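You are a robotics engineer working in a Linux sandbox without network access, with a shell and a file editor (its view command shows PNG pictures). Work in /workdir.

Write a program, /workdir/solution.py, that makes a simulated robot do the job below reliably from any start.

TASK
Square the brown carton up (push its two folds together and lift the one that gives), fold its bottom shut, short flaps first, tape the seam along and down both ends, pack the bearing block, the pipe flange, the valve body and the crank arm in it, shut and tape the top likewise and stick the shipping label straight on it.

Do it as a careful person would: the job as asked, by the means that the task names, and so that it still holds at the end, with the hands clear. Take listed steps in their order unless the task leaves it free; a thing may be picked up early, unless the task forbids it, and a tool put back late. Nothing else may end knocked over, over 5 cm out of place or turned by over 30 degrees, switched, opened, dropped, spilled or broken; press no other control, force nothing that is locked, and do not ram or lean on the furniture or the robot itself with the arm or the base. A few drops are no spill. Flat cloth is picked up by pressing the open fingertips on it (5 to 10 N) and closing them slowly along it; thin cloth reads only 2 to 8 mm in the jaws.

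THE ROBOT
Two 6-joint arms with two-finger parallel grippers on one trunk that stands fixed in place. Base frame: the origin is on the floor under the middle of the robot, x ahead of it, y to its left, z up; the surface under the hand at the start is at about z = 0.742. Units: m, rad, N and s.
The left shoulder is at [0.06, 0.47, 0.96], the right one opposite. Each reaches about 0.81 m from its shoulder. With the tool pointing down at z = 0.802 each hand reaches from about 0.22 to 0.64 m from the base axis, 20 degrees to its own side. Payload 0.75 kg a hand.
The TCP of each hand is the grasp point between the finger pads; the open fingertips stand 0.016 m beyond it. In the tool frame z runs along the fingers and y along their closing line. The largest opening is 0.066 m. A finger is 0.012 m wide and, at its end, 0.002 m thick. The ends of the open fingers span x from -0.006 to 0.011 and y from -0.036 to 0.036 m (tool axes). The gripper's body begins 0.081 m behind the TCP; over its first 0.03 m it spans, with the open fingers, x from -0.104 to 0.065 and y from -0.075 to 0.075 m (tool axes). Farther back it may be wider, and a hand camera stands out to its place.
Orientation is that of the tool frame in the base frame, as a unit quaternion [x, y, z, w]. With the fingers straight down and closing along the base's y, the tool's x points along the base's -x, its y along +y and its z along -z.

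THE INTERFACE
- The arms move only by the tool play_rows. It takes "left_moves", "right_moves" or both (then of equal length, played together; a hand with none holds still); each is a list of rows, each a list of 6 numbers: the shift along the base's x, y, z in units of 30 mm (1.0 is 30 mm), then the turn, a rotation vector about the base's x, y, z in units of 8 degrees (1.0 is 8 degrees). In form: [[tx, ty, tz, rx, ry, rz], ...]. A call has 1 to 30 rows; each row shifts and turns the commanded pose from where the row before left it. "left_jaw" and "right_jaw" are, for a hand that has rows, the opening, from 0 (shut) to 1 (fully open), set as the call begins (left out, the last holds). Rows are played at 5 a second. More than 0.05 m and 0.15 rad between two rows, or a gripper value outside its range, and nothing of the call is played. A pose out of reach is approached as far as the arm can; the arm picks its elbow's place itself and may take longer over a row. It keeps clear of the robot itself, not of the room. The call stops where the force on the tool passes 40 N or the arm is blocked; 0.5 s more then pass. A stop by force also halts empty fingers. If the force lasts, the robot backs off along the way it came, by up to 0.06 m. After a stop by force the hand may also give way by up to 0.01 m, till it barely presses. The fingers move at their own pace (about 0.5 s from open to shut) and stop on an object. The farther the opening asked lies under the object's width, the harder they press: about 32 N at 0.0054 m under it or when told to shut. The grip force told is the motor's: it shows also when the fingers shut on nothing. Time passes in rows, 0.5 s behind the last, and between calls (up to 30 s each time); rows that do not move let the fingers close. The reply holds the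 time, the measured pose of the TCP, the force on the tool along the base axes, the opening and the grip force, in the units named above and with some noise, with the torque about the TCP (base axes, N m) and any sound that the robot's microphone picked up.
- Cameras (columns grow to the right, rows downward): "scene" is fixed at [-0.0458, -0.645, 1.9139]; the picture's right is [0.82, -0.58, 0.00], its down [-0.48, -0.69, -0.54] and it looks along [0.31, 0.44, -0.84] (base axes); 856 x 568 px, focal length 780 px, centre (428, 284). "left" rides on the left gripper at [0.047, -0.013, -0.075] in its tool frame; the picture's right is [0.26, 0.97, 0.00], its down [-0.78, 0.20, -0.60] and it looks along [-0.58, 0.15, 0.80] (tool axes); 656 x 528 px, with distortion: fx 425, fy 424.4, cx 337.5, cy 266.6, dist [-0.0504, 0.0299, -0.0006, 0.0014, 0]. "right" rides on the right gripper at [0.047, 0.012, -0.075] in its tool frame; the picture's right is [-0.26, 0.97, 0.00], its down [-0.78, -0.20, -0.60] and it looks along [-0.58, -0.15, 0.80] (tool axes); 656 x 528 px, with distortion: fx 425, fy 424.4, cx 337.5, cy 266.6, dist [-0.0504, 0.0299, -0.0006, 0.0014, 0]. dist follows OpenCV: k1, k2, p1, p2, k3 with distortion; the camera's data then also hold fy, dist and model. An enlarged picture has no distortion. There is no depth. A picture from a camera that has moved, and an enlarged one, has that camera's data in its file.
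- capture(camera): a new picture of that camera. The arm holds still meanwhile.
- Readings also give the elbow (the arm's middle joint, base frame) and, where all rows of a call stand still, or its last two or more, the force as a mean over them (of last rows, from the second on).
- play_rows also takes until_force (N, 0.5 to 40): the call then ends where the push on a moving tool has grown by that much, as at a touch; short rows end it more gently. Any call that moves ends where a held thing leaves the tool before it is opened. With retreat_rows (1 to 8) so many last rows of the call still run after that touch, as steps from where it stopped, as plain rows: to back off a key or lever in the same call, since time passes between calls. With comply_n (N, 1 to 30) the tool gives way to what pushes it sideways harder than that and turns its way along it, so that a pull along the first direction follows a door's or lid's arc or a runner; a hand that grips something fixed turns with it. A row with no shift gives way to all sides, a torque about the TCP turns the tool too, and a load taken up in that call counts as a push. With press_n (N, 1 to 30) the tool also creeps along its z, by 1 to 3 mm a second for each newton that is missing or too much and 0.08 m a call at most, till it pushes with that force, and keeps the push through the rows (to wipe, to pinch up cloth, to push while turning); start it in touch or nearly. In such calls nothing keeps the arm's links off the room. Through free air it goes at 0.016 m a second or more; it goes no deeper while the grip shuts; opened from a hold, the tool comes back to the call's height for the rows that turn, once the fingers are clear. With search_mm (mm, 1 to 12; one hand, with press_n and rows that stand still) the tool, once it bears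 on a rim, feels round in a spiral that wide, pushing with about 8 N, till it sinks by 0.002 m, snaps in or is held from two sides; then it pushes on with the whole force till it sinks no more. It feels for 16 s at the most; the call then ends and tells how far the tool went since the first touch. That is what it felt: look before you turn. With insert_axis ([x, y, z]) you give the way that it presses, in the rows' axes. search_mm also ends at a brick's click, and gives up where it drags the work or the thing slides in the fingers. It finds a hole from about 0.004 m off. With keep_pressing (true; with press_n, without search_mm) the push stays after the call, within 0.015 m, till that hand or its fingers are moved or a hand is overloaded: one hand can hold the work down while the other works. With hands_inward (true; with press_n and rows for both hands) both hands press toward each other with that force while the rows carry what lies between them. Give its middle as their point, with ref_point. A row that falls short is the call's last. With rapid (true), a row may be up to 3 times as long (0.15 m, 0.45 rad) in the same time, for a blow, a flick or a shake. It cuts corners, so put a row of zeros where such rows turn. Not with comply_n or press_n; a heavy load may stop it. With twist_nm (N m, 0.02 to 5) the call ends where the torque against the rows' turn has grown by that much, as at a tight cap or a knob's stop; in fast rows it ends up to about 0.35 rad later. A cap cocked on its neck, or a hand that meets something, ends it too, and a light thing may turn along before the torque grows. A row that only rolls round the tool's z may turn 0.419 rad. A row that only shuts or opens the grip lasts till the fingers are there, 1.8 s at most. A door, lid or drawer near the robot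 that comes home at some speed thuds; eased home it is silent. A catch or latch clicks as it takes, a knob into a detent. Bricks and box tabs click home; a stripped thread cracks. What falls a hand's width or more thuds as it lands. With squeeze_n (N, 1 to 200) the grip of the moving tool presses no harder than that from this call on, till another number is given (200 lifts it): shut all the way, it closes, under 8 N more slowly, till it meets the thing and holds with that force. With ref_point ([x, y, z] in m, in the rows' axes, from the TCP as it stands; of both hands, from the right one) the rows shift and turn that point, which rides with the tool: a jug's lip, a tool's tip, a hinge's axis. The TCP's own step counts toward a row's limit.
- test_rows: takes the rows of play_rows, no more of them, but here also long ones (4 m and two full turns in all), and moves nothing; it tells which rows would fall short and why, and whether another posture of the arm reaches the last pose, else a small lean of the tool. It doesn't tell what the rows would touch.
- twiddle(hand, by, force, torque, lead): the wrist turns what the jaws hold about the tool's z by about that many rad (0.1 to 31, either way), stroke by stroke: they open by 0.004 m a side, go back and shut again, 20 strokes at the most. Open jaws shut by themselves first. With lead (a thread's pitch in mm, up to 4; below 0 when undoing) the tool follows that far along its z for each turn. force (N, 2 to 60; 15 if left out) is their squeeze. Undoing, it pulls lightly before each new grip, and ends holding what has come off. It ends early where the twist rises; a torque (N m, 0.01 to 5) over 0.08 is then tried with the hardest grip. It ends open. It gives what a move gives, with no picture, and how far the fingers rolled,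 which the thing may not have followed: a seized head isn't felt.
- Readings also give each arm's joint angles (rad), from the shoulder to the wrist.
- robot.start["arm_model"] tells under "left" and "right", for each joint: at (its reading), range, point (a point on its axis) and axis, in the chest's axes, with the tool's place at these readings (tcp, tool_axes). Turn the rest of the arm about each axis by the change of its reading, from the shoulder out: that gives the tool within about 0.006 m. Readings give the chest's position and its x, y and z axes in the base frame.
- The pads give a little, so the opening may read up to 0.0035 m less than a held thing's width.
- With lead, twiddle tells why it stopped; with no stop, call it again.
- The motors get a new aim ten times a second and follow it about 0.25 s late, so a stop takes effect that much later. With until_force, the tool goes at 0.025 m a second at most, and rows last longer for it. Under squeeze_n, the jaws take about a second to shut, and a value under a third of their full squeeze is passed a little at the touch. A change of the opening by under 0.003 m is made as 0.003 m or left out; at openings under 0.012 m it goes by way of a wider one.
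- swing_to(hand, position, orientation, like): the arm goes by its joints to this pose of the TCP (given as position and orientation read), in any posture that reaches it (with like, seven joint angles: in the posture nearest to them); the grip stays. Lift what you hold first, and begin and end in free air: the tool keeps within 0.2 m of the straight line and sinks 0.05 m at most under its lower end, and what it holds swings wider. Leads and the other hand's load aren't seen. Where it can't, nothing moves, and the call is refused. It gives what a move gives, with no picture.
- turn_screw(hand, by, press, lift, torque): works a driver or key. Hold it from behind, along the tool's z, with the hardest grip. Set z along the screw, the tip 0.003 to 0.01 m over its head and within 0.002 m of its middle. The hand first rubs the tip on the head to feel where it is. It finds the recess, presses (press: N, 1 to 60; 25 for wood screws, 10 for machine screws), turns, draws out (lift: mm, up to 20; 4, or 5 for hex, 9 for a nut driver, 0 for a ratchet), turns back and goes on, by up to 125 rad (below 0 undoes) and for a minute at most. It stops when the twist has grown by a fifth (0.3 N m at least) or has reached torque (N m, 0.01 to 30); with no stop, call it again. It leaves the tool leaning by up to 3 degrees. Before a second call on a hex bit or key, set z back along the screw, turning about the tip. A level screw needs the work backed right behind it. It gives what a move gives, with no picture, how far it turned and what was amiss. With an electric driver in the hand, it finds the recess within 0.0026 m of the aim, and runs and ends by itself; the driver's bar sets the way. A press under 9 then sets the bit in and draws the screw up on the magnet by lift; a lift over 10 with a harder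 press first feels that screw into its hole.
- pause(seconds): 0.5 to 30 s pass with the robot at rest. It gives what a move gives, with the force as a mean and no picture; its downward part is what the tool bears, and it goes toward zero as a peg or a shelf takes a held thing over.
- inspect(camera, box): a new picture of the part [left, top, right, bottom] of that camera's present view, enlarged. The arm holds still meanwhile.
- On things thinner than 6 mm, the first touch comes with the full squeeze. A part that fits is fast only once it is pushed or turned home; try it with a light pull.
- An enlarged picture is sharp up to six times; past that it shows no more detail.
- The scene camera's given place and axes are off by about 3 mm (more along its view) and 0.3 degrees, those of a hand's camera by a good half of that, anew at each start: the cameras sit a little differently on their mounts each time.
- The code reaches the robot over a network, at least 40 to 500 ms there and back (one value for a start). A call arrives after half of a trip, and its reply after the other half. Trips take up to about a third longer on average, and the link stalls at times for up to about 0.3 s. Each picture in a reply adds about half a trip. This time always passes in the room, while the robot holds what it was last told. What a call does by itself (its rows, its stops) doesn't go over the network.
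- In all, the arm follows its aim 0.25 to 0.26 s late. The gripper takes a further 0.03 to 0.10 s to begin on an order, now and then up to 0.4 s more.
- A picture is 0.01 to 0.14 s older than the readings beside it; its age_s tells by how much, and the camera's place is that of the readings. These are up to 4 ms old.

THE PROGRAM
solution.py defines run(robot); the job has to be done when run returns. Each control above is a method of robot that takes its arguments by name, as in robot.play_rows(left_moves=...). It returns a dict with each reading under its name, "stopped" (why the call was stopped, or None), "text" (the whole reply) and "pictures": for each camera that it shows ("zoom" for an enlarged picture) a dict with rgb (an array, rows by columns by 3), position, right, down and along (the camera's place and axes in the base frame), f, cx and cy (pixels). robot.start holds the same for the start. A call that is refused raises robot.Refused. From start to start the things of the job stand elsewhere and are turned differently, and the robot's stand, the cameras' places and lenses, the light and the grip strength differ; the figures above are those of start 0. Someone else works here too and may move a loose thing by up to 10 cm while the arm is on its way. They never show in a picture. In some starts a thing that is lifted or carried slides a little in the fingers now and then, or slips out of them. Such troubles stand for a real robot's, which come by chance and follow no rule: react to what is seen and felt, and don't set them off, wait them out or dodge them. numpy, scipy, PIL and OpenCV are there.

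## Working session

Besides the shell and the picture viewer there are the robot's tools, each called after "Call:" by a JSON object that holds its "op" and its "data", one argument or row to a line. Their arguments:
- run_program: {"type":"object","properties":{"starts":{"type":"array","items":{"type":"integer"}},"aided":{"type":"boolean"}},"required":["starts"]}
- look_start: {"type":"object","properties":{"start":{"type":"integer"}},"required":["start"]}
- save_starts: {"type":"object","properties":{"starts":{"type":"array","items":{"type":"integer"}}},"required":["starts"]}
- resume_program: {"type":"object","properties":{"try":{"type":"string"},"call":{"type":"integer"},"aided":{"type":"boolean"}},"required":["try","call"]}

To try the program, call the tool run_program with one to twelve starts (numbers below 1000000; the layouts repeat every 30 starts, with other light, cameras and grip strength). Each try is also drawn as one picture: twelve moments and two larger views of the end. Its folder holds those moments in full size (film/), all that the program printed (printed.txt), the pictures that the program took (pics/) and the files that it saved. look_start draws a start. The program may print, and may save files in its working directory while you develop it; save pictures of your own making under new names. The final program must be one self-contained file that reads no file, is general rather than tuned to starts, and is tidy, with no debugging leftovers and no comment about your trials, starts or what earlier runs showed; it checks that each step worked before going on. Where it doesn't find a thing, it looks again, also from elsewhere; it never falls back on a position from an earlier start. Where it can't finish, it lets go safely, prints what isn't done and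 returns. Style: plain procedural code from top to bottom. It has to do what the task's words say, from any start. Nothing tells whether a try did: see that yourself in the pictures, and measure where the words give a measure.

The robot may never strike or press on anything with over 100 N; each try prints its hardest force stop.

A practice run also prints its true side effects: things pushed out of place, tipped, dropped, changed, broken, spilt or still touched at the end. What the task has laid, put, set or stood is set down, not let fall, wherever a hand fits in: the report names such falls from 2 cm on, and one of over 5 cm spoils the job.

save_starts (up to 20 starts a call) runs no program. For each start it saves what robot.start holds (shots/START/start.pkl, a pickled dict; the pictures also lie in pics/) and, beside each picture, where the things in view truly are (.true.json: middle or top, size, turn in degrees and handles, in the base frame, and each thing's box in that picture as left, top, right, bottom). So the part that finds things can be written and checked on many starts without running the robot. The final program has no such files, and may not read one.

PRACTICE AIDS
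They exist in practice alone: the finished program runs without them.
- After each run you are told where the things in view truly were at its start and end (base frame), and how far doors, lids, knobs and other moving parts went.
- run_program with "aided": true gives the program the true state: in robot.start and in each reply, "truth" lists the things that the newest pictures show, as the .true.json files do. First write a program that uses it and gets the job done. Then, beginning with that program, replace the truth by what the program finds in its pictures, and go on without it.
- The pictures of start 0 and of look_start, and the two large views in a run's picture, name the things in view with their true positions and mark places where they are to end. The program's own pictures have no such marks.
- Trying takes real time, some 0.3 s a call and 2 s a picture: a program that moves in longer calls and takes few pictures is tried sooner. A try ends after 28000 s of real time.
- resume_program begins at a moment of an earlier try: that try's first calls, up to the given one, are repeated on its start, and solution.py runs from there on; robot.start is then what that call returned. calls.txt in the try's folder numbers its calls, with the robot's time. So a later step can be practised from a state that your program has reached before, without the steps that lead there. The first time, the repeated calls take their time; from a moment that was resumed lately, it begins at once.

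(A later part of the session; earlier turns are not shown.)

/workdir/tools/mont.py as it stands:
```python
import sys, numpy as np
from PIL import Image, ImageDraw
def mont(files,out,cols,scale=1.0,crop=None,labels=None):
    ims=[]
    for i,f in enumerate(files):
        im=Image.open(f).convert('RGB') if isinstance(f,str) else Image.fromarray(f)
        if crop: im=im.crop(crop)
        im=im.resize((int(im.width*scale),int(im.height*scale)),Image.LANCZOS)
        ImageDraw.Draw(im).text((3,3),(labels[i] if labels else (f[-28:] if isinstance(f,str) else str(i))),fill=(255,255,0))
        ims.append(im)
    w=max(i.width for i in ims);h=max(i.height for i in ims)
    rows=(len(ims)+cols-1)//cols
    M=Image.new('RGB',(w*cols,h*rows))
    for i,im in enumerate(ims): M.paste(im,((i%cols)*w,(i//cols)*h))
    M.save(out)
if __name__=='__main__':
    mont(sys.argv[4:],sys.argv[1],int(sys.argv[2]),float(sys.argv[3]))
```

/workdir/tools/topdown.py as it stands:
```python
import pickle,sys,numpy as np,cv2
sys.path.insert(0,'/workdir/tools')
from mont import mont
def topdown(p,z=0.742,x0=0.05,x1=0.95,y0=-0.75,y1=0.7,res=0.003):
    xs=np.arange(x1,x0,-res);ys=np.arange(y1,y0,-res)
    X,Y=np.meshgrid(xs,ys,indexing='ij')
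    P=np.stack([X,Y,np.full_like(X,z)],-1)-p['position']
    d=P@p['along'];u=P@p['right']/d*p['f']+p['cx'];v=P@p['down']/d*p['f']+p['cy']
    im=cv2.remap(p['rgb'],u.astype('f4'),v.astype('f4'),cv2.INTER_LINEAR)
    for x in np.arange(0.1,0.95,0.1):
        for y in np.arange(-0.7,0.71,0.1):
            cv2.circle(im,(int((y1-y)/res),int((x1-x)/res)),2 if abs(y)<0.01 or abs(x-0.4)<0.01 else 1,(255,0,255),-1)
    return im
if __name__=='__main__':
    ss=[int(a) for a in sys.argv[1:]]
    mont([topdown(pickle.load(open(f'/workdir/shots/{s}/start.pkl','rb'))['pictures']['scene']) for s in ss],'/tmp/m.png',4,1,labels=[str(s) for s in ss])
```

```bash
cd /workdir; ls runs/004_start7; cut -c1-700 runs/004_start7/log.txt
```

```text
calls.txt
film
film.png
log.txt
pics
printed.txt
solution.py
/workdir/runs/004_start7 True ['log.txt', '.link', 'solution.py', 'printed.txt', 'pics']
0.0 [0.335, -0.1089, 1.0093] [-0.003, 1.0, -0.008, -0.006] [0.3, 0.2, 0.1] [-0.04, 0.02, 0.01] 0.0659 None ['scene', 'right', 'left']
0.9 [0.3344, -0.1099, 1.0093] [-0.003, 1.0, -0.01, -0.008] [-4.1, -5.1, -3.7] [0.08, -0.05, 0.02] 0.0659 None []
t: 0.9
left_position: [0.3253, 0.1382, 1.0306]
left_orientation: [0.002, 1.0, 0.008, -0.007]
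left_contact_force: [-1.2, -0.2, -0.8]
left_mean force: [-0.58, 0.45, -0.35]
left_torque: [0.06, -0.05, -0.01]
left_grip_width: 0.0659
left_grasp_force: 0.1
left_joint angles: [0.895, 0.241, 0.0, 1.354, 0.002, 1.569, 0.89]
left_elbow: [0.141, 0.3689, 1.2369]
right_position: [0.3344, -0.1099, 1.0093]
right_orientation: [-0.003, 1.0, -0.01, -0.008]
right_contact_force: [-4.1, -5.1, -3.7]
right_mean force: [-4.05, -4.68, -2.57]
right_torque: [0.08, -0.05, 0.02]
right_grip_width: 0.0659
right_grasp_force: 0.0
right_joint angles: [0.92, 0.347, 0.0, 1.267, 0.0, 1.553, 0.915]
right_elbow: [0.1558, -0.344, 1.222]
right joints allow a turn about the tool's z of: [2.094, -3.84]
chest position: [0.0002, 0.0, 0.9599]
chest axes: [[1.0, 0.0, 0.0], [0.0, 1.0, 0.0], [0.0, 0.0, 1.0]]
dict_keys(['stopped', 'text', 't', 'left_position', 'left_orientation', 'left_contact_force', 'left_mean force', 'left_torque', 'left_grip_width', 'left_grasp_force', 'left_joint angles', 'left_elbow', 'right_position', 'right_orientation', 'right_contact_force', 'right_mean force', 'right_torque', 'right_grip_width', 'right_grasp_force', 'right_joint angles', 'right_elbow', "right joints allow a turn about the tool's z of", 'chest position', 'chest axes', 'pictures'])
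1.7 [0.3344, -0.1099, 1.0094] [-0.003, 1.0, -0.01, -0.008] [-4.1, -4.5, -2.4] [0.05, -0.06, -0.04] 0.0659 None []
2.6 [0.3345, -0.1098, 1.0094] [-0.003, 1.0, -0.01, -0.008] [-4.0, -5.7, -1.8] [0.07, -0.05, -0.06] 0.0659 None []
3.5 [0.3345, -0.1098, 1.0095] [-0.003, 1.0, -0.01, -0.008] [-3.2, -4.8, -2.6] [0.05, -0.07, -0.02] 0.0659 None []
4.4 [0.3345, -0.1097, 1.0095] [-0.003, 1.0, -0.01, -0.007] [-2.0, -2.0, -0.8] [-0.1, 0.06, -0.01] 0.0659 None []
5.8 [0.4232, -0.109, 1.0087] [0.0, 1.0, -0.009, -0.008] [-7.0, -6.1, -2.7] [-0.11, 0.02, -0.09] 0.0659 None []
7.0 [0.3391, -0.106, 1.007] [-0.005, 1.0, -0.011, -0.009] [9.1, 10.3, 1.8] [-0.02, 0.04, 0.09] 0.0659 None []
8.3 [0.4235, -0.1095, 1.0094] [0.001, 1.0, -0.007, -0.006] [-10.9, -10.3, -5.7] [0.04, 0.01, -0.12] 0.0659 None []
9.6 [0.3389, -0.1053, 1.0041] [-0.004, 1.0, -0.01, -0.009] [8.1, 10.3, 2.6] [-0.01, 0.06, 0.12] 0.0659 None []
10.9 [0.423, -0.1078, 1.0091] [0.001, 1.0, -0.007, -0.006] [-10.7, -9.1, -4.7] [0.03, -0.01, -0.11] 0.0659 None []
12.2 [0.3369, -0.1046, 1.0055] [-0.005, 1.0, -0.01, -0.009] [7.7, 10.4, 1.5] [-0.03, 0.07, 0.13] 0.0659 None []
13.1 [0.3362, -0.1054, 1.0036] [-0.005, 1.0, -0.011, -0.009] [8.8, 11.2, 2.9] [-0.04, 0.08, 0.08] 0.0659 None []
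13.9 [0.336, -0.1056, 1.003] [-0.005, 1.0, -0.011, -0.009] [7.5, 10.3, 2.3] [-0.04, 0.14, 0.08] 0.0659 None []
14.8 [0.3357, -0.1058, 1.0021] [-0.005, 1.0, -0.011, -0.009] [8.6, 11.3, 2.4] [-0.06, 0.08, 0.03] 0.0659 None []
15.7 [0.3348, -0.1072, 1.0002] [-0.005, 1.0, -0.011, -0.009] [8.5, 10.8, 1.4] [-0.06, 0.08, 0.05] 0.0659 None []
16.6 [0.3348, -0.1072, 1.0003] [-0.005, 1.0, -0.011, -0.009] [6.5, 7.8, 2.2] [-0.04, 0.11, 0.06] 0.0659 None []
17.5 [0.3349, -0.1068, 0.9988] [-0.004, 1.0, -0.01, -0.008] [6.5, 10.1, 1.4] [-0.05, 0.12, 0.06] 0.0659 None []
18.4 [0.335, -0.1067, 0.9985] [-0.004, 1.0, -0.01, -0.008] [6.5, 8.5, 1.1] [-0.05, 0.08, 0.03] 0.0659 None []
19.3 [0.335, -0.1071, 0.9966] [-0.004, 1.0, -0.01, -0.008] [6.5, 9.9, 2.7] [-0.05, 0.07, 0.03] 0.0659 None []
20.2 [0.3351, -0.107, 0.9966] [-0.004, 1.0, -0.01, -0.008] [6.4, 8.0, 2.3] [-0.05, 0.08, 0.06] 0.0659 None []
21.0 [0.3353, -0.1067, 0.9964] [-0.004, 1.0, -0.009, -0.007] [5.6, 8.2, 2.6] [-0.09, 0.05, 0.07] 0.0659 None []
21.9 [0.3353, -0.1068, 0.9964] [-0.004, 1.0, -0.009, -0.007] [6.6, 9.3, 1.8] [0.08, 0.03, 0.04] 0.0659 None []
22.8 [0.3349, -0.1074, 0.9964] [-0.004, 1.0, -0.011, -0.008] [4.8, 6.2, 0.5] [0.08, 0.0, 0.04] 0.0659 None []
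23.7 [0.3341, -0.1088, 0.9967] [-0.004, 1.0, -0.013, -0.009] [1.5, 1.3, -3.7] [0.07, -0.04, 0.09] 0.0659 None []
24.6 [0.3338, -0.1092, 0.9969] [-0.004, 1.0, -0.014, -0.01] [2.1, 2.9, -2.5] [0.09, -0.03, 0.07] 0.0659 None []
25.4 [0.3338, -0.1092, 0.9971] [-0.003, 1.0, -0.013, -0.011] [2.3, 2.9, -2.6] [0.12, 0.0, 0.08] 0.0659 None []
26.3 [0.3337, -0.109, 0.9972] [-0.004, 1.0, -0.014, -0.011] [2.6, 2.7, -3.3] [0.06, -0.02, 0.01] 0.0659 None []
27.2 [0.3333, -0.1095, 0.9974] [-0.004, 1.0, -0.015, -0.011] [0.6, 0.7, -3.4] [0.09, -0.04, 0.05] 0.0659 None []
28.1 [0.3338, -0.1087, 1.0005] [-0.004, 1.0, -0.013, -0.01] [-1.2, -2.4, -4.2] [0.05, -0.02, 0.0] 0.0659 None []
29.0 [0.3339, -0.1086, 1.0008] [-0.004, 1.0, -0.013, -0.01] [-1.8, -1.0, -4.6] [0.12, -0.07, 0.05] 0.0659 None []
29.9 [0.3339, -0.109, 1.0021] [-0.004, 1.0, -0.014, -0.011] [-2.0, -2.3, -4.1] [0.1, -0.05, 0.07] 0.0659 None []
30.8 [0.334, -0.1088, 1.0024] [-0.004, 1.0, -0.013, -0.01] [-3.2, -3.6, -4.5] [0.0, 0.04, 0.04] 0.0659 None []
31.6 [0.3346, -0.1082, 1.0038] [-0.004, 1.0, -0.011, -0.009] [-3.3, -5.9, -4.0] [0.13, -0.04, 0.09] 0.0659 None []
32.5 [0.3351, -0.1076, 1.0055] [-0.003, 1.0, -0.01, -0.008] [-2.9, -6.4, -3.7] [0.1, -0.03, 0.11] 0.0659 None []
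33.4 [0.3351, -0.1075, 1.0056] [-0.003, 1.0, -0.01, -0.007] [-3.5, -3.2, -2.5] [0.01, 0.02, 0.15] 0.0659 None []
34.4 [0.3351, -0.1071, 1.0072] [-0.003, 1.0, -0.01, -0.007] [-5.5, -7.2, -4.6] [0.06, -0.05, 0.14] 0.0659 None []
35.3 [0.335, -0.1059, 1.0092] [-0.002, 1.0, -0.008, -0.005] [-6.3, -10.1, -3.0] [0.09, -0.04, 0.09] 0.0659 None []
36.2 [0.3356, -0.1052, 1.0097] [-0.002, 1.0, -0.007, -0.005] [-6.8, -10.1, -4.0] [0.08, -0.03, 0.14] 0.0659 None []
37.1 [0.3357, -0.1036, 1.0099] [-0.002, 1.0, -0.007, -0.005] [-6.9, -9.7, -3.9] [0.07, -0.01, 0.14] 0.0659 None []
38.0 [0.3355, -0.1029, 1.0103] [-0.002, 1.0, -0.007, -0.005] [-6.3, -10.7, -4.7] [0.13, -0.01, 0.12] 0.0659 None []
38.9 [0.3352, -0.1018, 1.0108] [-0.002, 1.0, -0.007, -0.005] [-6.5, -10.1, -4.1] [0.1, -0.04, 0.13] 0.0659 None []
39.8 [0.3353, -0.1015, 1.0108] [-0.002, 1.0, -0.007, -0.005] [-2.8, -3.6, -1.3] [-0.08, 0.05, 0.1] 0.0659 None []
40.7 [0.3354, -0.1013, 1.0108] [-0.002, 1.0, -0.006, -0.005] [0.3, -1.0, 1.4] [-0.05, 0.04, 0.05] 0.0659 None []
41.6 [0.3356, -0.1012, 1.0106] [-0.002, 1.0, -0.006, -0.005] [2.9, 3.0, 3.5] [-0.07, 0.06, 0.01] 0.0659 None []
42.5 [0.3352, -0.1015, 1.0092] [-0.002, 1.0, -0.007, -0.004] [4.9, 6.4, 4.2] [-0.06, 0.07, -0.04] 0.0659 None []
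43.4 [0.3352, -0.1018, 1.0081] [-0.002, 1.0, -0.007, -0.005] [5.6, 7.4, 3.4] [-0.04, 0.04, -0.04] 0.0659 None []
44.2 [0.335, -0.1021, 1.0076] [-0.002, 1.0, -0.008, -0.005] [5.3, 8.2, 2.9] [-0.07, 0.09, -0.04] 0.0659 None []
45.1 [0.3349, -0.1025, 1.0068] [-0.002, 1.0, -0.009, -0.006] [5.6, 7.5, 1.4] [0.06, -0.03, -0.09] 0.0659 None []
46.0 [0.3349, -0.1026, 1.0068] [-0.002, 1.0, -0.009, -0.006] [5.3, 8.1, 0.8] [0.07, -0.02, -0.13] 0.0659 None []
46.9 [0.334, -0.1048, 1.0051] [-0.001, 1.0, -0.011, -0.008] [6.9, 11.8, 2.4] [-0.05, 0.03, -0.13] 0.0659 None []
47.8 [0.334, -0.105, 1.0051] [-0.001, 1.0, -0.011, -0.008] [7.1, 10.0, 1.7] [-0.08, 0.05, -0.07] 0.0659 None []
29.993027925491333
{'stopped': None, 'text': 'right hand would fall short: row 1 (row 1: the arm is stretched; short by 0.332 m and 0.0 rad; no clear posture reaches the last pose from here)', 'right hand would fall short': 'row 1 (row 1: the arm is stretched; short by 0.332 m and 0.0 rad; no clear posture reaches the last pose from here)', 'pictures': {}}
58.6 [0.3341, -0.106, 1.0055] [-0.001, 1.0, -0.01, -0.008] [6.1, 8.5, 1.5] [-0.08, 0.04, -0.1] 0.0659 None []
35.33674645423889
```

```bash
cd /workdir; python3 - <<'E'
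import json,pickle,numpy as np
acc={}
for s in range(30):
    th={}
    for c in ['scene','left','right']:
        for t in json.load(open(f'/workdir/shots/{s}/pics/000_{c}.true.json'))['things']: th[t['name']]=t
    if 'brown carton' not in th or 'brown carton back wall' not in th: continue
    o=np.array(th['brown carton']['centre']); e=np.array(th['brown carton back wall']['pivot'])-o; e[2]=0; e/=np.linalg.norm(e)
    R=np.array([e,[-e[1],e[0],0],[0,0,1]])
    for n,t in th.items():
        if n.startswith('brown'):
            for k in ('centre','pivot','top'):
                if k in t: acc.setdefault((n,k),[]).append(R@(np.array(t[k])-o))
            if 'handles' in t: acc.setdefault((n,'h'),[]).append(R@(np.array(t['handles'][0])-o))
for k in sorted(acc): print(k,(np.mean(acc[k],0)*1000).round(1),len(acc[k]))
d=pickle.load(open('shots/0/start.pkl','rb'))
import sys; sys.path.insert(0,'tools')
from topdown import topdown
p=json.load(open('runs/003_start6/pics/007_zoom.json')); import cv2
p={k:np.array(v) for k,v in p.items()}; p['rgb']=cv2.imread('runs/003_start6/pics/007_zoom.png')
cv2.imwrite('/tmp/m.png',topdown(p,z=0.753,x0=0.2,x1=0.6,y0=-0.32,y1=0.2,res=0.0005))
E
```

```text
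('brown carton', 'centre') [0. 0. 0.] 29
('brown carton back bottom flap', 'centre') [149.9 -88.9   9. ] 29
('brown carton back bottom flap', 'h') [ 185.5 -118.6    9. ] 29
('brown carton back bottom flap', 'pivot') [149.8 -50.6   9. ] 29
('brown carton back top flap', 'centre') [149.8  88.8   9. ] 26
('brown carton back top flap', 'h') [149.7 118.7   9. ] 26
('brown carton back top flap', 'pivot') [149.8  50.6   9. ] 26
('brown carton back wall', 'centre') [149.9  -0.    9. ] 29
('brown carton back wall', 'pivot') [259.8   0.    7. ] 29
('brown carton front bottom flap', 'centre') [  0.  -88.9   0. ] 28
('brown carton front bottom flap', 'h') [ -35.6 -118.7    0. ] 28
('brown carton front bottom flap', 'pivot') [ -0.1 -50.7   0. ] 28
('brown carton front top flap', 'centre') [-0.1 88.8  0. ] 21
('brown carton front top flap', 'h') [-1.000e-01  1.186e+02  0.000e+00] 21
('brown carton front top flap', 'pivot') [-0.1 50.7  0. ] 21
('brown carton inside', 'top') [ -0.1 -44.7  76. ] 29
('brown carton left bottom flap', 'centre') [-35.1 -84.9   6. ] 28
('brown carton left bottom flap', 'h') [ -11.1 -114.8    7. ] 28
('brown carton left bottom flap', 'pivot') [-35.2 -46.7   6. ] 28
('brown carton left top flap', 'centre') [-35.2  84.9   6. ] 22
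('brown carton left top flap', 'h') [-35.3 114.8   6. ] 22
('brown carton left top flap', 'pivot') [-35.2  46.8   6. ] 22
('brown carton left wall', 'centre') [-35.2  -0.    6. ] 29
('brown carton left wall', 'pivot') [39.9 -0.   7. ] 29
('brown carton right bottom flap', 'centre') [185.1 -84.7   2. ] 10
('brown carton right bottom flap', 'h') [ 161.  -114.6    2. ] 10
('brown carton right bottom flap', 'pivot') [185.  -46.8   2. ] 10
('brown carton right top flap', 'centre') [184.5  85.    2. ] 4
('brown carton right top flap', 'h') [185.1 115.    2. ] 4
('brown carton right top flap', 'pivot') [184.8  47.1   2. ] 4
('brown carton right wall', 'centre') [185.3   0.    2. ] 8
('brown carton right wall', 'pivot') [109.8  -0.    1. ] 8
```

View /tmp/m.png

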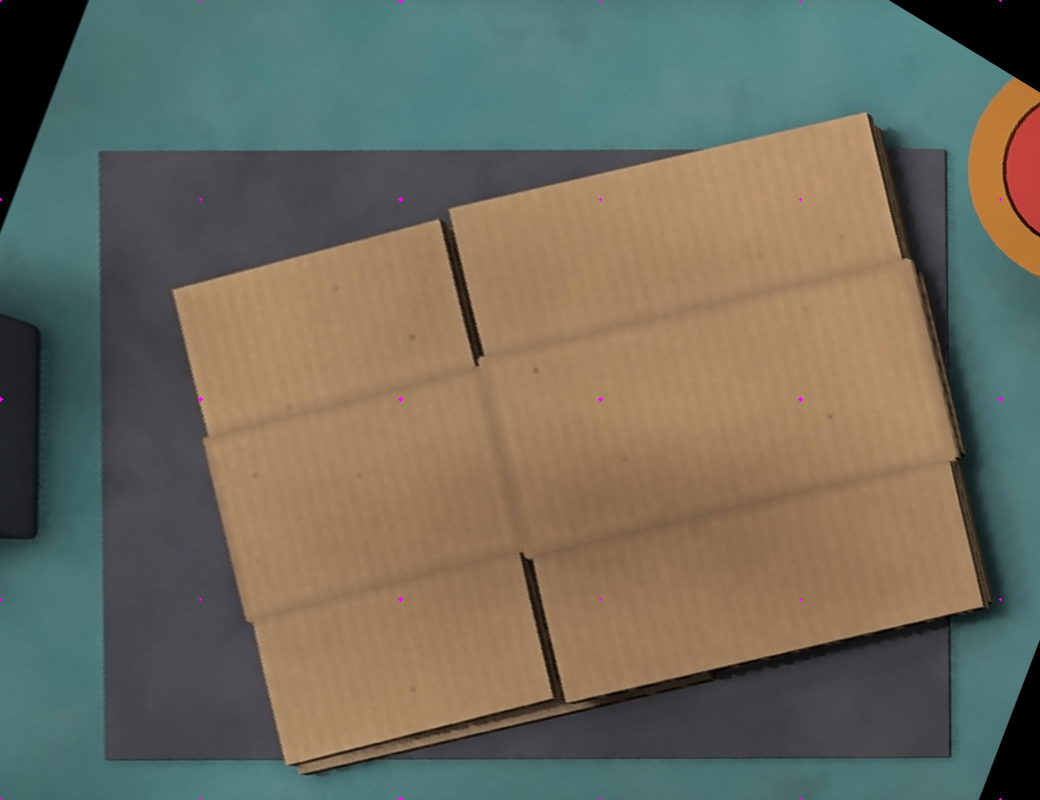

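```bash
cd /workdir; mkdir -p src
cat > src/geom.py <<'E'
import numpy as np
import cv2
from scipy.spatial.transform import Rotation

HANDS = ("left", "right")
SIDE = {"left": 1.0, "right": -1.0}
EX, EY, EZ = np.eye(3)
DEG = np.pi / 180
TABLE_Z = 0.740
MAT_Z = 0.742


def vec(*a):
    return np.array(a, float)


def unit(v):
    return np.asarray(v, float) / max(np.linalg.norm(v), 1e-12)


def rot(v):
    return cv2.Rodrigues(np.asarray(v, float).reshape(3, 1))[0]


def rotvec(R):
    return Rotation.from_matrix(R).as_rotvec()


def wrap(a):
    return (a + np.pi) % (2 * np.pi) - np.pi


def pose(p=(0, 0, 0), R=None):
    T = np.eye(4)
    T[:3, 3] = p
    if R is not None:
        T[:3, :3] = R
    return T


def inv(T):
    return pose(-T[:3, :3].T @ T[:3, 3], T[:3, :3].T)


def at(T, p):
    return np.asarray(p, float) @ T[:3, :3].T + T[:3, 3]


def shifted(T, d):
    return pose(T[:3, 3] + d, T[:3, :3])


def turned(T, v, about):
    R = rot(v)
    return pose(about + R @ (T[:3, 3] - about), R @ T[:3, :3])


def blend(A, B, s):
    return pose(A[:3, 3] + s * (B[:3, 3] - A[:3, 3]), rot(s * rotvec(B[:3, :3] @ A[:3, :3].T)) @ A[:3, :3])


def gap(A, B):
    return np.linalg.norm(A[:3, 3] - B[:3, 3]), np.linalg.norm(rotvec(B[:3, :3] @ A[:3, :3].T))


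def axes(z, y):
    """Tool axes with the fingers along z and their closing line as near to y as can be."""
    z = unit(z)
    x = unit(np.cross(y, z))
    return np.column_stack([x, np.cross(z, x), z])


# ---------------------------------------------------------------- arm model

UPPER_ARM, FOREARM, HAND_LENGTH, ELBOW_OFFSET = 0.3058, 0.300, 0.1997, 0.1959
JOINT_LOW = vec(-3.054, -1.815, 0.035, -3.054, -1.833, -3.054)
JOINT_HIGH = vec(3.054, 1.222, 3.107, 3.054, 2.199, 3.054)


def shoulder(hand):
    return vec(0.06, 0.47 * SIDE[hand], 0.96)


def ry(a):
    c, s = np.cos(a), np.sin(a)
    return np.array([[c, 0, s], [0, 1, 0], [-s, 0, c]])


def rz(a):
    c, s = np.cos(a), np.sin(a)
    return np.array([[c, -s, 0], [s, c, 0], [0, 0, 1]])


def arm_chain(hand, q):
    """Tool pose, and a point and the axis of each joint, for six joint angles."""
    s = -SIDE[hand]
    R0 = rz(s * q[0])
    base = shoulder(hand)
    elbow = base + R0 @ ry(q[1] + ELBOW_OFFSET)[:, 2] * UPPER_ARM
    R2 = R0 @ ry(q[1] + q[2])
    wrist = elbow + R2[:, 2] * FOREARM
    R3 = R2 @ rz(s * q[3])
    R5 = R3 @ ry(q[4]) @ rz(s * q[5])
    points = np.array([base, base, elbow, wrist, wrist, wrist])
    dirs = np.array([s * EZ, R0[:, 1], R0[:, 1], s * R2[:, 2], R3[:, 1], s * R5[:, 2]])
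    return pose(wrist + R5[:, 2] * HAND_LENGTH, R5), points, dirs


def arm_solutions(hand, T):
    """The elbow-up joint angles for a tool pose, wrist bent down first; none where it is out of reach."""
    s = -SIDE[hand]
    w = T[:3, 3] - T[:3, 2] * HAND_LENGTH - shoulder(hand)
    r, d = np.hypot(w[0], w[1]), np.linalg.norm(w)
    if d >= UPPER_ARM + FOREARM or d < 0.05:
        return []
    bend = np.arccos((d * d - UPPER_ARM ** 2 - FOREARM ** 2) / (2 * UPPER_ARM * FOREARM))
    upper = np.arctan2(r, w[2]) - np.arctan2(FOREARM * np.sin(bend), UPPER_ARM + FOREARM * np.cos(bend))
    yaw = np.arctan2(w[1], w[0])
    M = (rz(yaw) @ ry(upper + bend)).T @ T[:3, :3]
    a, b, c = np.arctan2(M[1, 2], M[0, 2]), np.arccos(np.clip(M[2, 2], -1, 1)), np.arctan2(M[2, 1], -M[2, 0])
    first = [s * yaw, upper - ELBOW_OFFSET, bend + ELBOW_OFFSET]
    return [vec(*first, s * a, b, s * c), vec(*first, wrap(s * a + np.pi), -b, wrap(s * c + np.pi))]


def reach(hand, T):
    return np.linalg.norm(T[:3, 3] - T[:3, 2] * HAND_LENGTH - shoulder(hand))
E
cat > src/dev0.py <<'E'
# minimal motion for first experiments
from geom import *
import pickle
class S: pass
G=S()
def L(*a):
    print(*[np.round(x,4).tolist() if isinstance(x,np.ndarray) else (round(x,4) if isinstance(x,float) else x) for x in a],file=G.f,flush=True)
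def meas(h,r=None):
    r=r or G.r
    return pose(r[h+'_position'],Rotation.from_quat(r[h+'_orientation']).as_matrix())
def joints(h,r=None):
    r=r or G.r
    return np.delete(np.array(r[h+'_joint angles']),2)
def init(robot):
    G.robot=robot;G.r=robot.start;G.f=open('log.txt','w');G.cmd={h:meas(h) for h in HANDS};G.n=0
def path(A,B,step=0.02,turn=0.12):
    d,a=gap(A,B);n=max(1,int(np.ceil(max(d/step,a/turn))))
    return [blend(A,B,(i+1)/n) for i in range(n)]
def play(paths,jaws={},**kw):
    n=max(len(p) for p in paths.values())
    paths={h:list(p)+[p[-1]]*(n-len(p)) for h,p in paths.items()}
    for i in range(0,n,30):
        a=dict(kw)
        for h,p in paths.items():
            rows=[]
            for T in p[i:i+30]:
                C=G.cmd[h]
                rows.append([*((T[:3,3]-C[:3,3])/0.03),*(rotvec(T[:3,:3]@C[:3,:3].T)/(8*DEG))]);G.cmd[h]=T
            a[h+'_moves']=[[float(x) for x in r] for r in rows]
            if h in jaws: a[h+'_jaw']=jaws[h]
        G.r=G.robot.play_rows(**a)
        if G.r['stopped']:
            L('STOP',G.r['stopped'])
            for h in paths: G.cmd[h]=meas(h)
            break
    return G.r
def go(left=None,right=None,step=0.03,turn=0.14,jaws={},**kw):
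    t={h:T for h,T in (('left',left),('right',right)) if T is not None}
    n=max(len(path(G.cmd[h],T,step,turn)) for h,T in t.items())
    return play({h:[blend(G.cmd[h],T,(i+1)/n) for i in range(n)] for h,T in t.items()},jaws,**kw)
def show(tag=''):
    for h in HANDS:
        M=meas(h);C=G.cmd[h]
        L(tag,h,'t',G.r['t'],M[:3,3],'err',(M[:3,3]-C[:3,3])*1000,(rotvec(M[:3,:3]@C[:3,:3].T)/DEG).round(1),'F',G.r[h+'_contact_force'],'w',G.r[h+'_grip_width'])
E
cat > solution.py <<'E'
import sys; sys.path.insert(0,'/workdir/src')
from dev0 import *
def run(robot):
    init(robot)
    tr={t['name']:t for t in robot.start['truth']}
    c=np.mean([tr[n]['centre'] for n in ('brown carton left wall','brown carton back wall')],0)
    data=[]
    park={h:pose((0.3,0.4*SIDE[h],1.0),axes(-EZ,EY)) for h in HANDS}
    go(**park)
    rng=np.random.default_rng(1)
    for h in HANDS:
        s=SIDE[h];k=0
        while k<14:
            yaw=rng.uniform(-110,60)*DEG*s; tilt=rng.uniform(-5,60)*DEG
            az=-s*rng.uniform(10,90)*DEG
            R=rot(np.cross(-EZ,vec(np.cos(az),np.sin(az),0))*tilt)@rz(yaw)@axes(-EZ,EY)
            look=R@unit(vec(-0.45,0.08*s,0.85))
            if look[2]>-0.55: continue
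            p=c+rng.normal(0,0.02,3)*[1,1,0]-look*rng.uniform(0.3,0.42)-R@vec(0.047,0,-0.075)
            T=pose(p,R)
            sol=arm_solutions(h,T)
            if not sol or reach(h,T)>0.58 or reach(h,T)<0.22 or p[2]<0.88 or p[0]>0.52 or abs(sol[0][3])>1.3 or sol[0][4]<0.4 or abs(sol[0][5])>2.7: continue
            k+=1
            go(**{h:T}); robot.pause(seconds=0.5)
            r=robot.capture(camera=h)
            L(h,joints(h,r),sol[0],gap(arm_chain(h,joints(h,r))[0],meas(h,r)),gap(T,meas(h,r)))
            data.append((h,r))
        go(**{h:park[h]})
    data.append(('scene',robot.capture(camera='scene')))
    pickle.dump((robot.start,data),open('data.pkl','wb'))
E
```

```text
(no output)
```

Call:
{"op": "run_program", "data": {
  "starts": [2,19],
  "aided": true
}}

```text
start 2: the program crashed; ended at 8 s after 4 calls; force stops 0; side effects: none; picture: runs/005_start2/film.png
truly, at the start (base frame, m): brown carton middle [0.43, 0.025, 0.744], turned -90.0 degrees; bearing block middle [0.435, 0.369, 0.754], turned -28.0 degrees; brown carton inside top [0.385, 0.025, 0.82], turned -90.0 degrees; pipe flange middle [0.273, -0.281, 0.757], turned -61.0 degrees; valve body middle [0.286, 0.367, 0.757], turned -24.0 degrees; crank arm middle [0.311, -0.532, 0.752], turned -16.0 degrees; shipping label middle [0.45, 0.26, 0.815], turned -90.0 degrees; label feeder middle [0.476, 0.26, 0.777], turned -90.0 degrees; brown carton left bottom flap middle [0.345, 0.06, 0.75], turned to 0.0 degrees (shut 90.0, open 0.0); brown carton left wall middle [0.43, 0.06, 0.75], turned to 2.0 degrees (shut 90.0, open 0.0); brown carton front bottom flap middle [0.341, 0.025, 0.744], turned to 0.0 degrees (shut 90.0, open 0.0); brown carton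 back bottom flap middle [0.341, -0.125, 0.753], turned to 0.0 degrees (shut 90.0, open 0.0); brown carton left top flap middle [0.515, 0.06, 0.75], turned to 0.0 degrees (shut 90.0, open 0.0); brown carton front top flap middle [0.519, 0.025, 0.744], turned to 0.0 degrees (shut 90.0, open 0.0); brown carton back wall middle [0.43, -0.125, 0.753], turned to 178.0 degrees (shut 90.0, open 0.0); brown carton back top flap middle [0.519, -0.125, 0.753], turned to 0.0 degrees (shut 90.0, open 0.0)
truly, at the end (base frame, m): brown carton middle [0.43, 0.025, 0.744], turned -90.0 degrees; bearing block middle [0.435, 0.369, 0.754], turned -28.0 degrees; brown carton inside top [0.385, 0.025, 0.82], turned -90.0 degrees; pipe flange middle [0.273, -0.281, 0.757], turned -61.0 degrees; valve body middle [0.286, 0.367, 0.757], turned -24.0 degrees; crank arm middle [0.311, -0.532, 0.752], turned -16.0 degrees; shipping label middle [0.45, 0.26, 0.815], turned -90.0 degrees; brown carton front bottom flap middle [0.341, 0.025, 0.744], turned to 0.0 degrees (shut 90.0, open 0.0); brown carton back bottom flap middle [0.341, -0.125, 0.753], turned to 0.0 degrees (shut 90.0, open 0.0); brown carton left bottom flap middle [0.345, 0.06, 0.75], turned to 0.0 degrees (shut 90.0, open 0.0); brown carton right bottom flap middle [0.345, -0.16, 0.746], turned to -0.0 degrees (shut 90.0, open 0.0); brown carton back wall middle [0.43, -0.125, 0.753], turned to 178.0 degrees (shut 90.0, open 0.0); brown carton left wall middle [0.43, 0.06, 0.75], turned to 2.0 degrees (shut 90.0, open 0.0); brown carton right wall middle [0.43, -0.16, 0.746], turned to 2.0 degrees (shut 90.0, open 0.0); brown carton front top flap middle [0.519, 0.025, 0.744], turned to 0.0 degrees (shut 90.0, open 0.0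); brown carton back top flap middle [0.519, -0.125, 0.753], turned to 0.0 degrees (shut 90.0, open 0.0)
truly, parts that move: brown carton left bottom flap turns from 90 (shut) to 0 (open) degrees: 0 at the start, 0 to 0 on the way, 0 at the end; brown carton left wall turns from 90 (shut) to 0 (open) degrees: 2 at the start, 2 to 2 on the way, 2 at the end; brown carton front bottom flap turns from 90 (shut) to 0 (open) degrees: 0 at the start, 0 to 0 on the way, 0 at the end; brown carton back bottom flap turns from 90 (shut) to 0 (open) degrees: 0 at the start, 0 to 0 on the way, 0 at the end; brown carton left top flap turns from 90 (shut) to 0 (open) degrees: 0 at the start, 0 to 0 on the way, 0 at the end; brown carton front top flap turns from 90 (shut) to 0 (open) degrees: 0 at the start, 0 to 0 on the way, 0 at the end; brown carton back wall turns from 90 (shut) to 0 (open) degrees: 178 at the start, 178 to 178 on the way, 178 at the end; brown carton back top flap turns from 90 (shut) to 0 (open) degrees: 0 at the start, 0 to 0 on the way, 0 at the end
Traceback (most recent call last):
  File "solution.py", line 26, in run
    L(h,joints(h,r),sol[0],gap(arm_chain(h,joints(h,r))[0],meas(h,r)),gap(T,meas(h,r)))
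        ~~~~~~^^^^^
  File "/workdir/src/dev0.py", line 13, in joints
    return np.delete(np.array(r[h+'_joint angles']),2)
                              ~^^^^^^^^^^^^^^^^^^^
KeyError: 'left_joint angles'

start 19: the program crashed; ended at 9 s after 4 calls; force stops 0; side effects: none; picture: runs/005_start19/film.png
truly, at the start (base frame, m): brown carton middle [0.43, 0.075, 0.744], turned -90.0 degrees; bearing block middle [0.3, 0.312, 0.754], turned -170.0 degrees; brown carton inside top [0.385, 0.075, 0.82], turned -90.0 degrees; pipe flange middle [0.315, -0.28, 0.756], turned -94.0 degrees; valve body middle [0.292, 0.485, 0.757], turned 31.0 degrees; crank arm middle [0.296, -0.436, 0.752], turned 48.0 degrees; shipping label middle [0.45, 0.31, 0.815], turned -90.0 degrees; brown carton back bottom flap middle [0.341, -0.075, 0.753], turned to 0.0 degrees (shut 90.0, open 0.0); brown carton back wall middle [0.43, -0.075, 0.753], turned to 178.0 degrees (shut 90.0, open 0.0); brown carton front bottom flap middle [0.341, 0.075, 0.744], turned to 0.0 degrees (shut 90.0, open 0.0); brown carton back top flap middle [0.519, -0.075, 0.753], turned to 0.0 degrees (shut 90.0, open 0.0); brown carton left bottom flap middle [0.345, 0.11, 0.75], turned to 0.0 degrees (shut 90.0, open 0.0); brown carton left wall middle [0.43, 0.11, 0.75], turned to 2.0 degrees (shut 90.0, open 0.0); brown carton front top flap middle [0.519, 0.075, 0.744], turned to 0.0 degrees (shut 90.0, open 0.0); brown carton left top flap middle [0.515, 0.11, 0.75], turned to 0.0 degrees (shut 90.0, open 0.0); label feeder middle [0.476, 0.31, 0.777], turned -90.0 degrees
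truly, at the end (base frame, m): brown carton middle [0.43, 0.075, 0.744], turned -90.0 degrees; bearing block middle [0.3, 0.312, 0.754], turned -170.0 degrees; brown carton inside top [0.385, 0.075, 0.82], turned -90.0 degrees; pipe flange middle [0.315, -0.28, 0.756], turned -94.0 degrees; valve body middle [0.292, 0.485, 0.757], turned 31.0 degrees; crank arm middle [0.296, -0.436, 0.752], turned 48.0 degrees; shipping label middle [0.45, 0.31, 0.815], turned -90.0 degrees; brown carton back bottom flap middle [0.341, -0.075, 0.753], turned to 0.0 degrees (shut 90.0, open 0.0); brown carton back wall middle [0.43, -0.075, 0.753], turned to 178.0 degrees (shut 90.0, open 0.0); brown carton right bottom flap middle [0.345, -0.11, 0.746], turned to -0.0 degrees (shut 90.0, open 0.0); brown carton front bottom flap middle [0.341, 0.075, 0.744], turned to 0.0 degrees (shut 90.0, open 0.0); brown carton left bottom flap middle [0.345, 0.11, 0.75], turned to 0.0 degrees (shut 90.0, open 0.0); brown carton right wall middle [0.43, -0.11, 0.746], turned to 2.0 degrees (shut 90.0, open 0.0); brown carton left wall middle [0.43, 0.11, 0.75], turned to 2.0 degrees (shut 90.0, open 0.0); brown carton back top flap middle [0.519, -0.075, 0.753], turned to 0.0 degrees (shut 90.0, open 0.0); brown carton front top flap middle [0.519, 0.075, 0.744], turned to 0.0 degrees (shut 90.0, open 0.0)
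truly, parts that move: brown carton back bottom flap turns from 90 (shut) to 0 (open) degrees: 0 at the start, 0 to 0 on the way, 0 at the end; brown carton back wall turns from 90 (shut) to 0 (open) degrees: 178 at the start, 178 to 178 on the way, 178 at the end; brown carton front bottom flap turns from 90 (shut) to 0 (open) degrees: 0 at the start, 0 to 0 on the way, 0 at the end; brown carton back top flap turns from 90 (shut) to 0 (open) degrees: 0 at the start, 0 to 0 on the way, 0 at the end; brown carton left bottom flap turns from 90 (shut) to 0 (open) degrees: 0 at the start, 0 to 0 on the way, 0 at the end; brown carton left wall turns from 90 (shut) to 0 (open) degrees: 2 at the start, 2 to 2 on the way, 2 at the end; brown carton front top flap turns from 90 (shut) to 0 (open) degrees: 0 at the start, 0 to 0 on the way, 0 at the end; brown carton left top flap turns from 90 (shut) to 0 (open) degrees: 0 at the start, 0 to 0 on the way, 0 at the end
Traceback (most recent call last):
  File "solution.py", line 26, in run
    L(h,joints(h,r),sol[0],gap(arm_chain(h,joints(h,r))[0],meas(h,r)),gap(T,meas(h,r)))
        ~~~~~~^^^^^
  File "/workdir/src/dev0.py", line 13, in joints
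    return np.delete(np.array(r[h+'_joint angles']),2)
                              ~^^^^^^^^^^^^^^^^^^^
KeyError: 'left_joint angles'
```

```bash
cd /workdir; python3 - <<'E'
s=open('solution.py').read()
s=s.replace("robot.pause(seconds=0.5)\n            r=robot.capture(camera=h)","r=dict(robot.pause(seconds=0.5))\n            r['pictures']=robot.capture(camera=h)['pictures']")
open('solution.py','w').write(s)
E
```

```text
(no output)
```

Call:
{"op": "run_program", "data": {
  "starts": [2,19],
  "aided": true
}}

```text
start 2: the program ran to its end; ended at 128 s after 88 calls; force stops 0; side effects: none; picture: runs/006_start2/film.png
truly, at the start (base frame, m): brown carton middle [0.43, 0.025, 0.744], turned -90.0 degrees; bearing block middle [0.435, 0.369, 0.754], turned -28.0 degrees; brown carton inside top [0.385, 0.025, 0.82], turned -90.0 degrees; pipe flange middle [0.273, -0.281, 0.757], turned -61.0 degrees; valve body middle [0.286, 0.367, 0.757], turned -24.0 degrees; crank arm middle [0.311, -0.532, 0.752], turned -16.0 degrees; shipping label middle [0.45, 0.26, 0.815], turned -90.0 degrees; label feeder middle [0.476, 0.26, 0.777], turned -90.0 degrees; brown carton left bottom flap middle [0.345, 0.06, 0.75], turned to 0.0 degrees (shut 90.0, open 0.0); brown carton left wall middle [0.43, 0.06, 0.75], turned to 2.0 degrees (shut 90.0, open 0.0); brown carton front bottom flap middle [0.341, 0.025, 0.744], turned to 0.0 degrees (shut 90.0, open 0.0); brown carton back bottom flap middle [0.341, -0.125, 0.753], turned to 0.0 degrees (shut 90.0, open 0.0); brown carton left top flap middle [0.515, 0.06, 0.75], turned to 0.0 degrees (shut 90.0, open 0.0); brown carton front top flap middle [0.519, 0.025, 0.744], turned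 to 0.0 degrees (shut 90.0, open 0.0); brown carton back wall middle [0.43, -0.125, 0.753], turned to 178.0 degrees (shut 90.0, open 0.0); brown carton back top flap middle [0.519, -0.125, 0.753], turned to 0.0 degrees (shut 90.0, open 0.0)
truly, at the end (base frame, m): brown carton middle [0.43, 0.025, 0.744], turned -90.0 degrees; bearing block middle [0.435, 0.369, 0.754], turned -28.0 degrees; brown carton inside top [0.385, 0.025, 0.82], turned -90.0 degrees; pipe flange middle [0.273, -0.281, 0.757], turned -61.0 degrees; valve body middle [0.286, 0.367, 0.757], turned -24.0 degrees; crank arm middle [0.311, -0.532, 0.752], turned -16.0 degrees; shipping label middle [0.45, 0.26, 0.815], turned -90.0 degrees; label feeder middle [0.476, 0.26, 0.777], turned -90.0 degrees; red tape gun middle [0.519, -0.376, 0.769], turned 10.0 degrees; brown carton right bottom flap middle [0.345, -0.16, 0.746], turned to -0.0 degrees (shut 90.0, open 0.0); brown carton back bottom flap middle [0.341, -0.125, 0.753], turned to 0.0 degrees (shut 90.0, open 0.0); brown carton right wall middle [0.43, -0.16, 0.746], turned to 2.0 degrees (shut 90.0, open 0.0); brown carton back wall middle [0.43, -0.125, 0.753], turned to 178.0 degrees (shut 90.0, open 0.0); brown carton left bottom flap middle [0.345, 0.06, 0.75], turned to 0.0 degrees (shut 90.0, open 0.0); brown carton back top flap middle [0.519, -0.125, 0.753], turned to 0.0 degrees (shut 90.0, open 0.0); brown carton left wall middle [0.43, 0.06, 0.75], turned to 2.0 degrees (shut 90.0, open 0.0)
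truly, parts that move: brown carton left bottom flap turns from 90 (shut) to 0 (open) degrees: 0 at the start, 0 to 0 on the way, 0 at the end; brown carton left wall turns from 90 (shut) to 0 (open) degrees: 2 at the start, 2 to 2 on the way, 2 at the end; brown carton front bottom flap turns from 90 (shut) to 0 (open) degrees: 0 at the start, 0 to 0 on the way, 0 at the end; brown carton back bottom flap turns from 90 (shut) to 0 (open) degrees: 0 at the start, 0 to 0 on the way, 0 at the end; brown carton left top flap turns from 90 (shut) to 0 (open) degrees: 0 at the start, 0 to 0 on the way, 0 at the end; brown carton front top flap turns from 90 (shut) to 0 (open) degrees: 0 at the start, 0 to 0 on the way, 0 at the end; brown carton back wall turns from 90 (shut) to 0 (open) degrees: 178 at the start, 178 to 178 on the way, 178 at the end; brown carton back top flap turns from 90 (shut) to 0 (open) degrees: 0 at the start, 0 to 0 on the way, 0 at the end

start 19: the program ran to its end; ended at 135 s after 88 calls; force stops 0; side effects: none; picture: runs/006_start19/film.png
truly, at the start (base frame, m): brown carton middle [0.43, 0.075, 0.744], turned -90.0 degrees; bearing block middle [0.3, 0.312, 0.754], turned -170.0 degrees; brown carton inside top [0.385, 0.075, 0.82], turned -90.0 degrees; pipe flange middle [0.315, -0.28, 0.756], turned -94.0 degrees; valve body middle [0.292, 0.485, 0.757], turned 31.0 degrees; crank arm middle [0.296, -0.436, 0.752], turned 48.0 degrees; shipping label middle [0.45, 0.31, 0.815], turned -90.0 degrees; brown carton back bottom flap middle [0.341, -0.075, 0.753], turned to 0.0 degrees (shut 90.0, open 0.0); brown carton back wall middle [0.43, -0.075, 0.753], turned to 178.0 degrees (shut 90.0, open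 0.0); brown carton front bottom flap middle [0.341, 0.075, 0.744], turned to 0.0 degrees (shut 90.0, open 0.0); brown carton back top flap middle [0.519, -0.075, 0.753], turned to 0.0 degrees (shut 90.0, open 0.0); brown carton left bottom flap middle [0.345, 0.11, 0.75], turned to 0.0 degrees (shut 90.0, open 0.0); brown carton left wall middle [0.43, 0.11, 0.75], turned to 2.0 degrees (shut 90.0, open 0.0); brown carton front top flap middle [0.519, 0.075, 0.744], turned to 0.0 degrees (shut 90.0, open 0.0); brown carton left top flap middle [0.515, 0.11, 0.75], turned to 0.0 degrees (shut 90.0, open 0.0); label feeder middle [0.476, 0.31, 0.777], turned -90.0 degrees
truly, at the end (base frame, m): brown carton middle [0.43, 0.075, 0.744], turned -90.0 degrees; bearing block middle [0.3, 0.312, 0.754], turned -170.0 degrees; brown carton inside top [0.385, 0.075, 0.82], turned -90.0 degrees; pipe flange middle [0.315, -0.28, 0.756], turned -94.0 degrees; valve body middle [0.292, 0.485, 0.757], turned 31.0 degrees; crank arm middle [0.296, -0.436, 0.752], turned 48.0 degrees; shipping label middle [0.45, 0.31, 0.815], turned -90.0 degrees; label feeder middle [0.476, 0.31, 0.777], turned -90.0 degrees; red tape gun middle [0.519, -0.326, 0.769], turned 10.0 degrees; brown carton left bottom flap middle [0.345, 0.11, 0.75], turned to 0.0 degrees (shut 90.0, open 0.0); brown carton right bottom flap middle [0.345, -0.11, 0.746], turned to -0.0 degrees (shut 90.0, open 0.0); brown carton left wall middle [0.43, 0.11, 0.75], turned to 2.0 degrees (shut 90.0, open 0.0); brown carton right wall middle [0.43, -0.11, 0.746], turned to 2.0 degrees (shut 90.0, open 0.0); brown carton back bottom flap middle [0.341, -0.075, 0.753], turned to 0.0 degrees (shut 90.0, open 0.0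); brown carton front bottom flap middle [0.341, 0.075, 0.744], turned to 0.0 degrees (shut 90.0, open 0.0); brown carton back wall middle [0.43, -0.075, 0.753], turned to 178.0 degrees (shut 90.0, open 0.0)
truly, parts that move: brown carton back bottom flap turns from 90 (shut) to 0 (open) degrees: 0 at the start, 0 to 0 on the way, 0 at the end; brown carton back wall turns from 90 (shut) to 0 (open) degrees: 178 at the start, 178 to 178 on the way, 178 at the end; brown carton front bottom flap turns from 90 (shut) to 0 (open) degrees: 0 at the start, 0 to 0 on the way, 0 at the end; brown carton back top flap turns from 90 (shut) to 0 (open) degrees: 0 at the start, 0 to 0 on the way, 0 at the end; brown carton left bottom flap turns from 90 (shut) to 0 (open) degrees: 0 at the start, 0 to 0 on the way, 0 at the end; brown carton left wall turns from 90 (shut) to 0 (open) degrees: 2 at the start, 2 to 2 on the way, 2 at the end; brown carton front top flap turns from 90 (shut) to 0 (open) degrees: 0 at the start, 0 to 0 on the way, 0 at the end; brown carton left top flap turns from 90 (shut) to 0 (open) degrees: 0 at the start, 0 to 0 on the way, 0 at the end
```

```bash
cd /workdir; cut -c1-250 runs/006_start2/log.txt | head -5; cd runs/006_start2/pics; python3 /workdir/tools/mont.py /tmp/m.png 6 0.42 $(ls 0*_left.png 0*_right.png | tail -n +3 | head -24)
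```

```text
left [1.311, 0.48, 1.504, -0.471, 0.805, 1.894] [1.3085, 0.4797, 1.4898, -0.4491, 0.8007, 1.8794] (np.float64(0.0002523053788915443), np.float64(0.0016749343982939114)) (np.float64(0.006388392475184695), np.float64(0.022342968070544273))
left [1.155, 0.291, 1.347, -0.079, 1.41, 0.44] [1.1538, 0.2743, 1.3474, -0.0836, 1.4027, 0.4392] (np.float64(0.00091737553812534), np.float64(0.0028795253582562393)) (np.float64(0.008814719169137388), np.float64(0.02631853523661059))
left [1.052, 0.501, 1.241, 0.063, 1.21, 0.867] [1.0513, 0.5103, 1.2215, 0.0643, 1.2114, 0.8741] (np.float64(0.0004208139620114566), np.float64(0.001813582438080799)) (np.float64(0.004243179893370739), np.float64(0.0104664480200595))
left [0.89, -0.049, 2.173, 1.082, 0.429, 0.634] [0.8727, -0.0535, 2.18, 1.1378, 0.444, 0.5681] (np.float64(0.00025100194330272656), np.float64(0.0020122303798013274)) (np.float64(0.003777545442108762), np.float64(0.020742918242398156))
left [1.363, 0.651, 1.281, -0.667, 0.874, 2.424] [1.3581, 0.6472, 1.282, -0.656, 0.8493, 2.4177] (np.float64(0.00041914367662547426), np.float64(0.0006249155630395635)) (np.float64(0.0037888129006075637), np.float64(0.026135373574920674))
```

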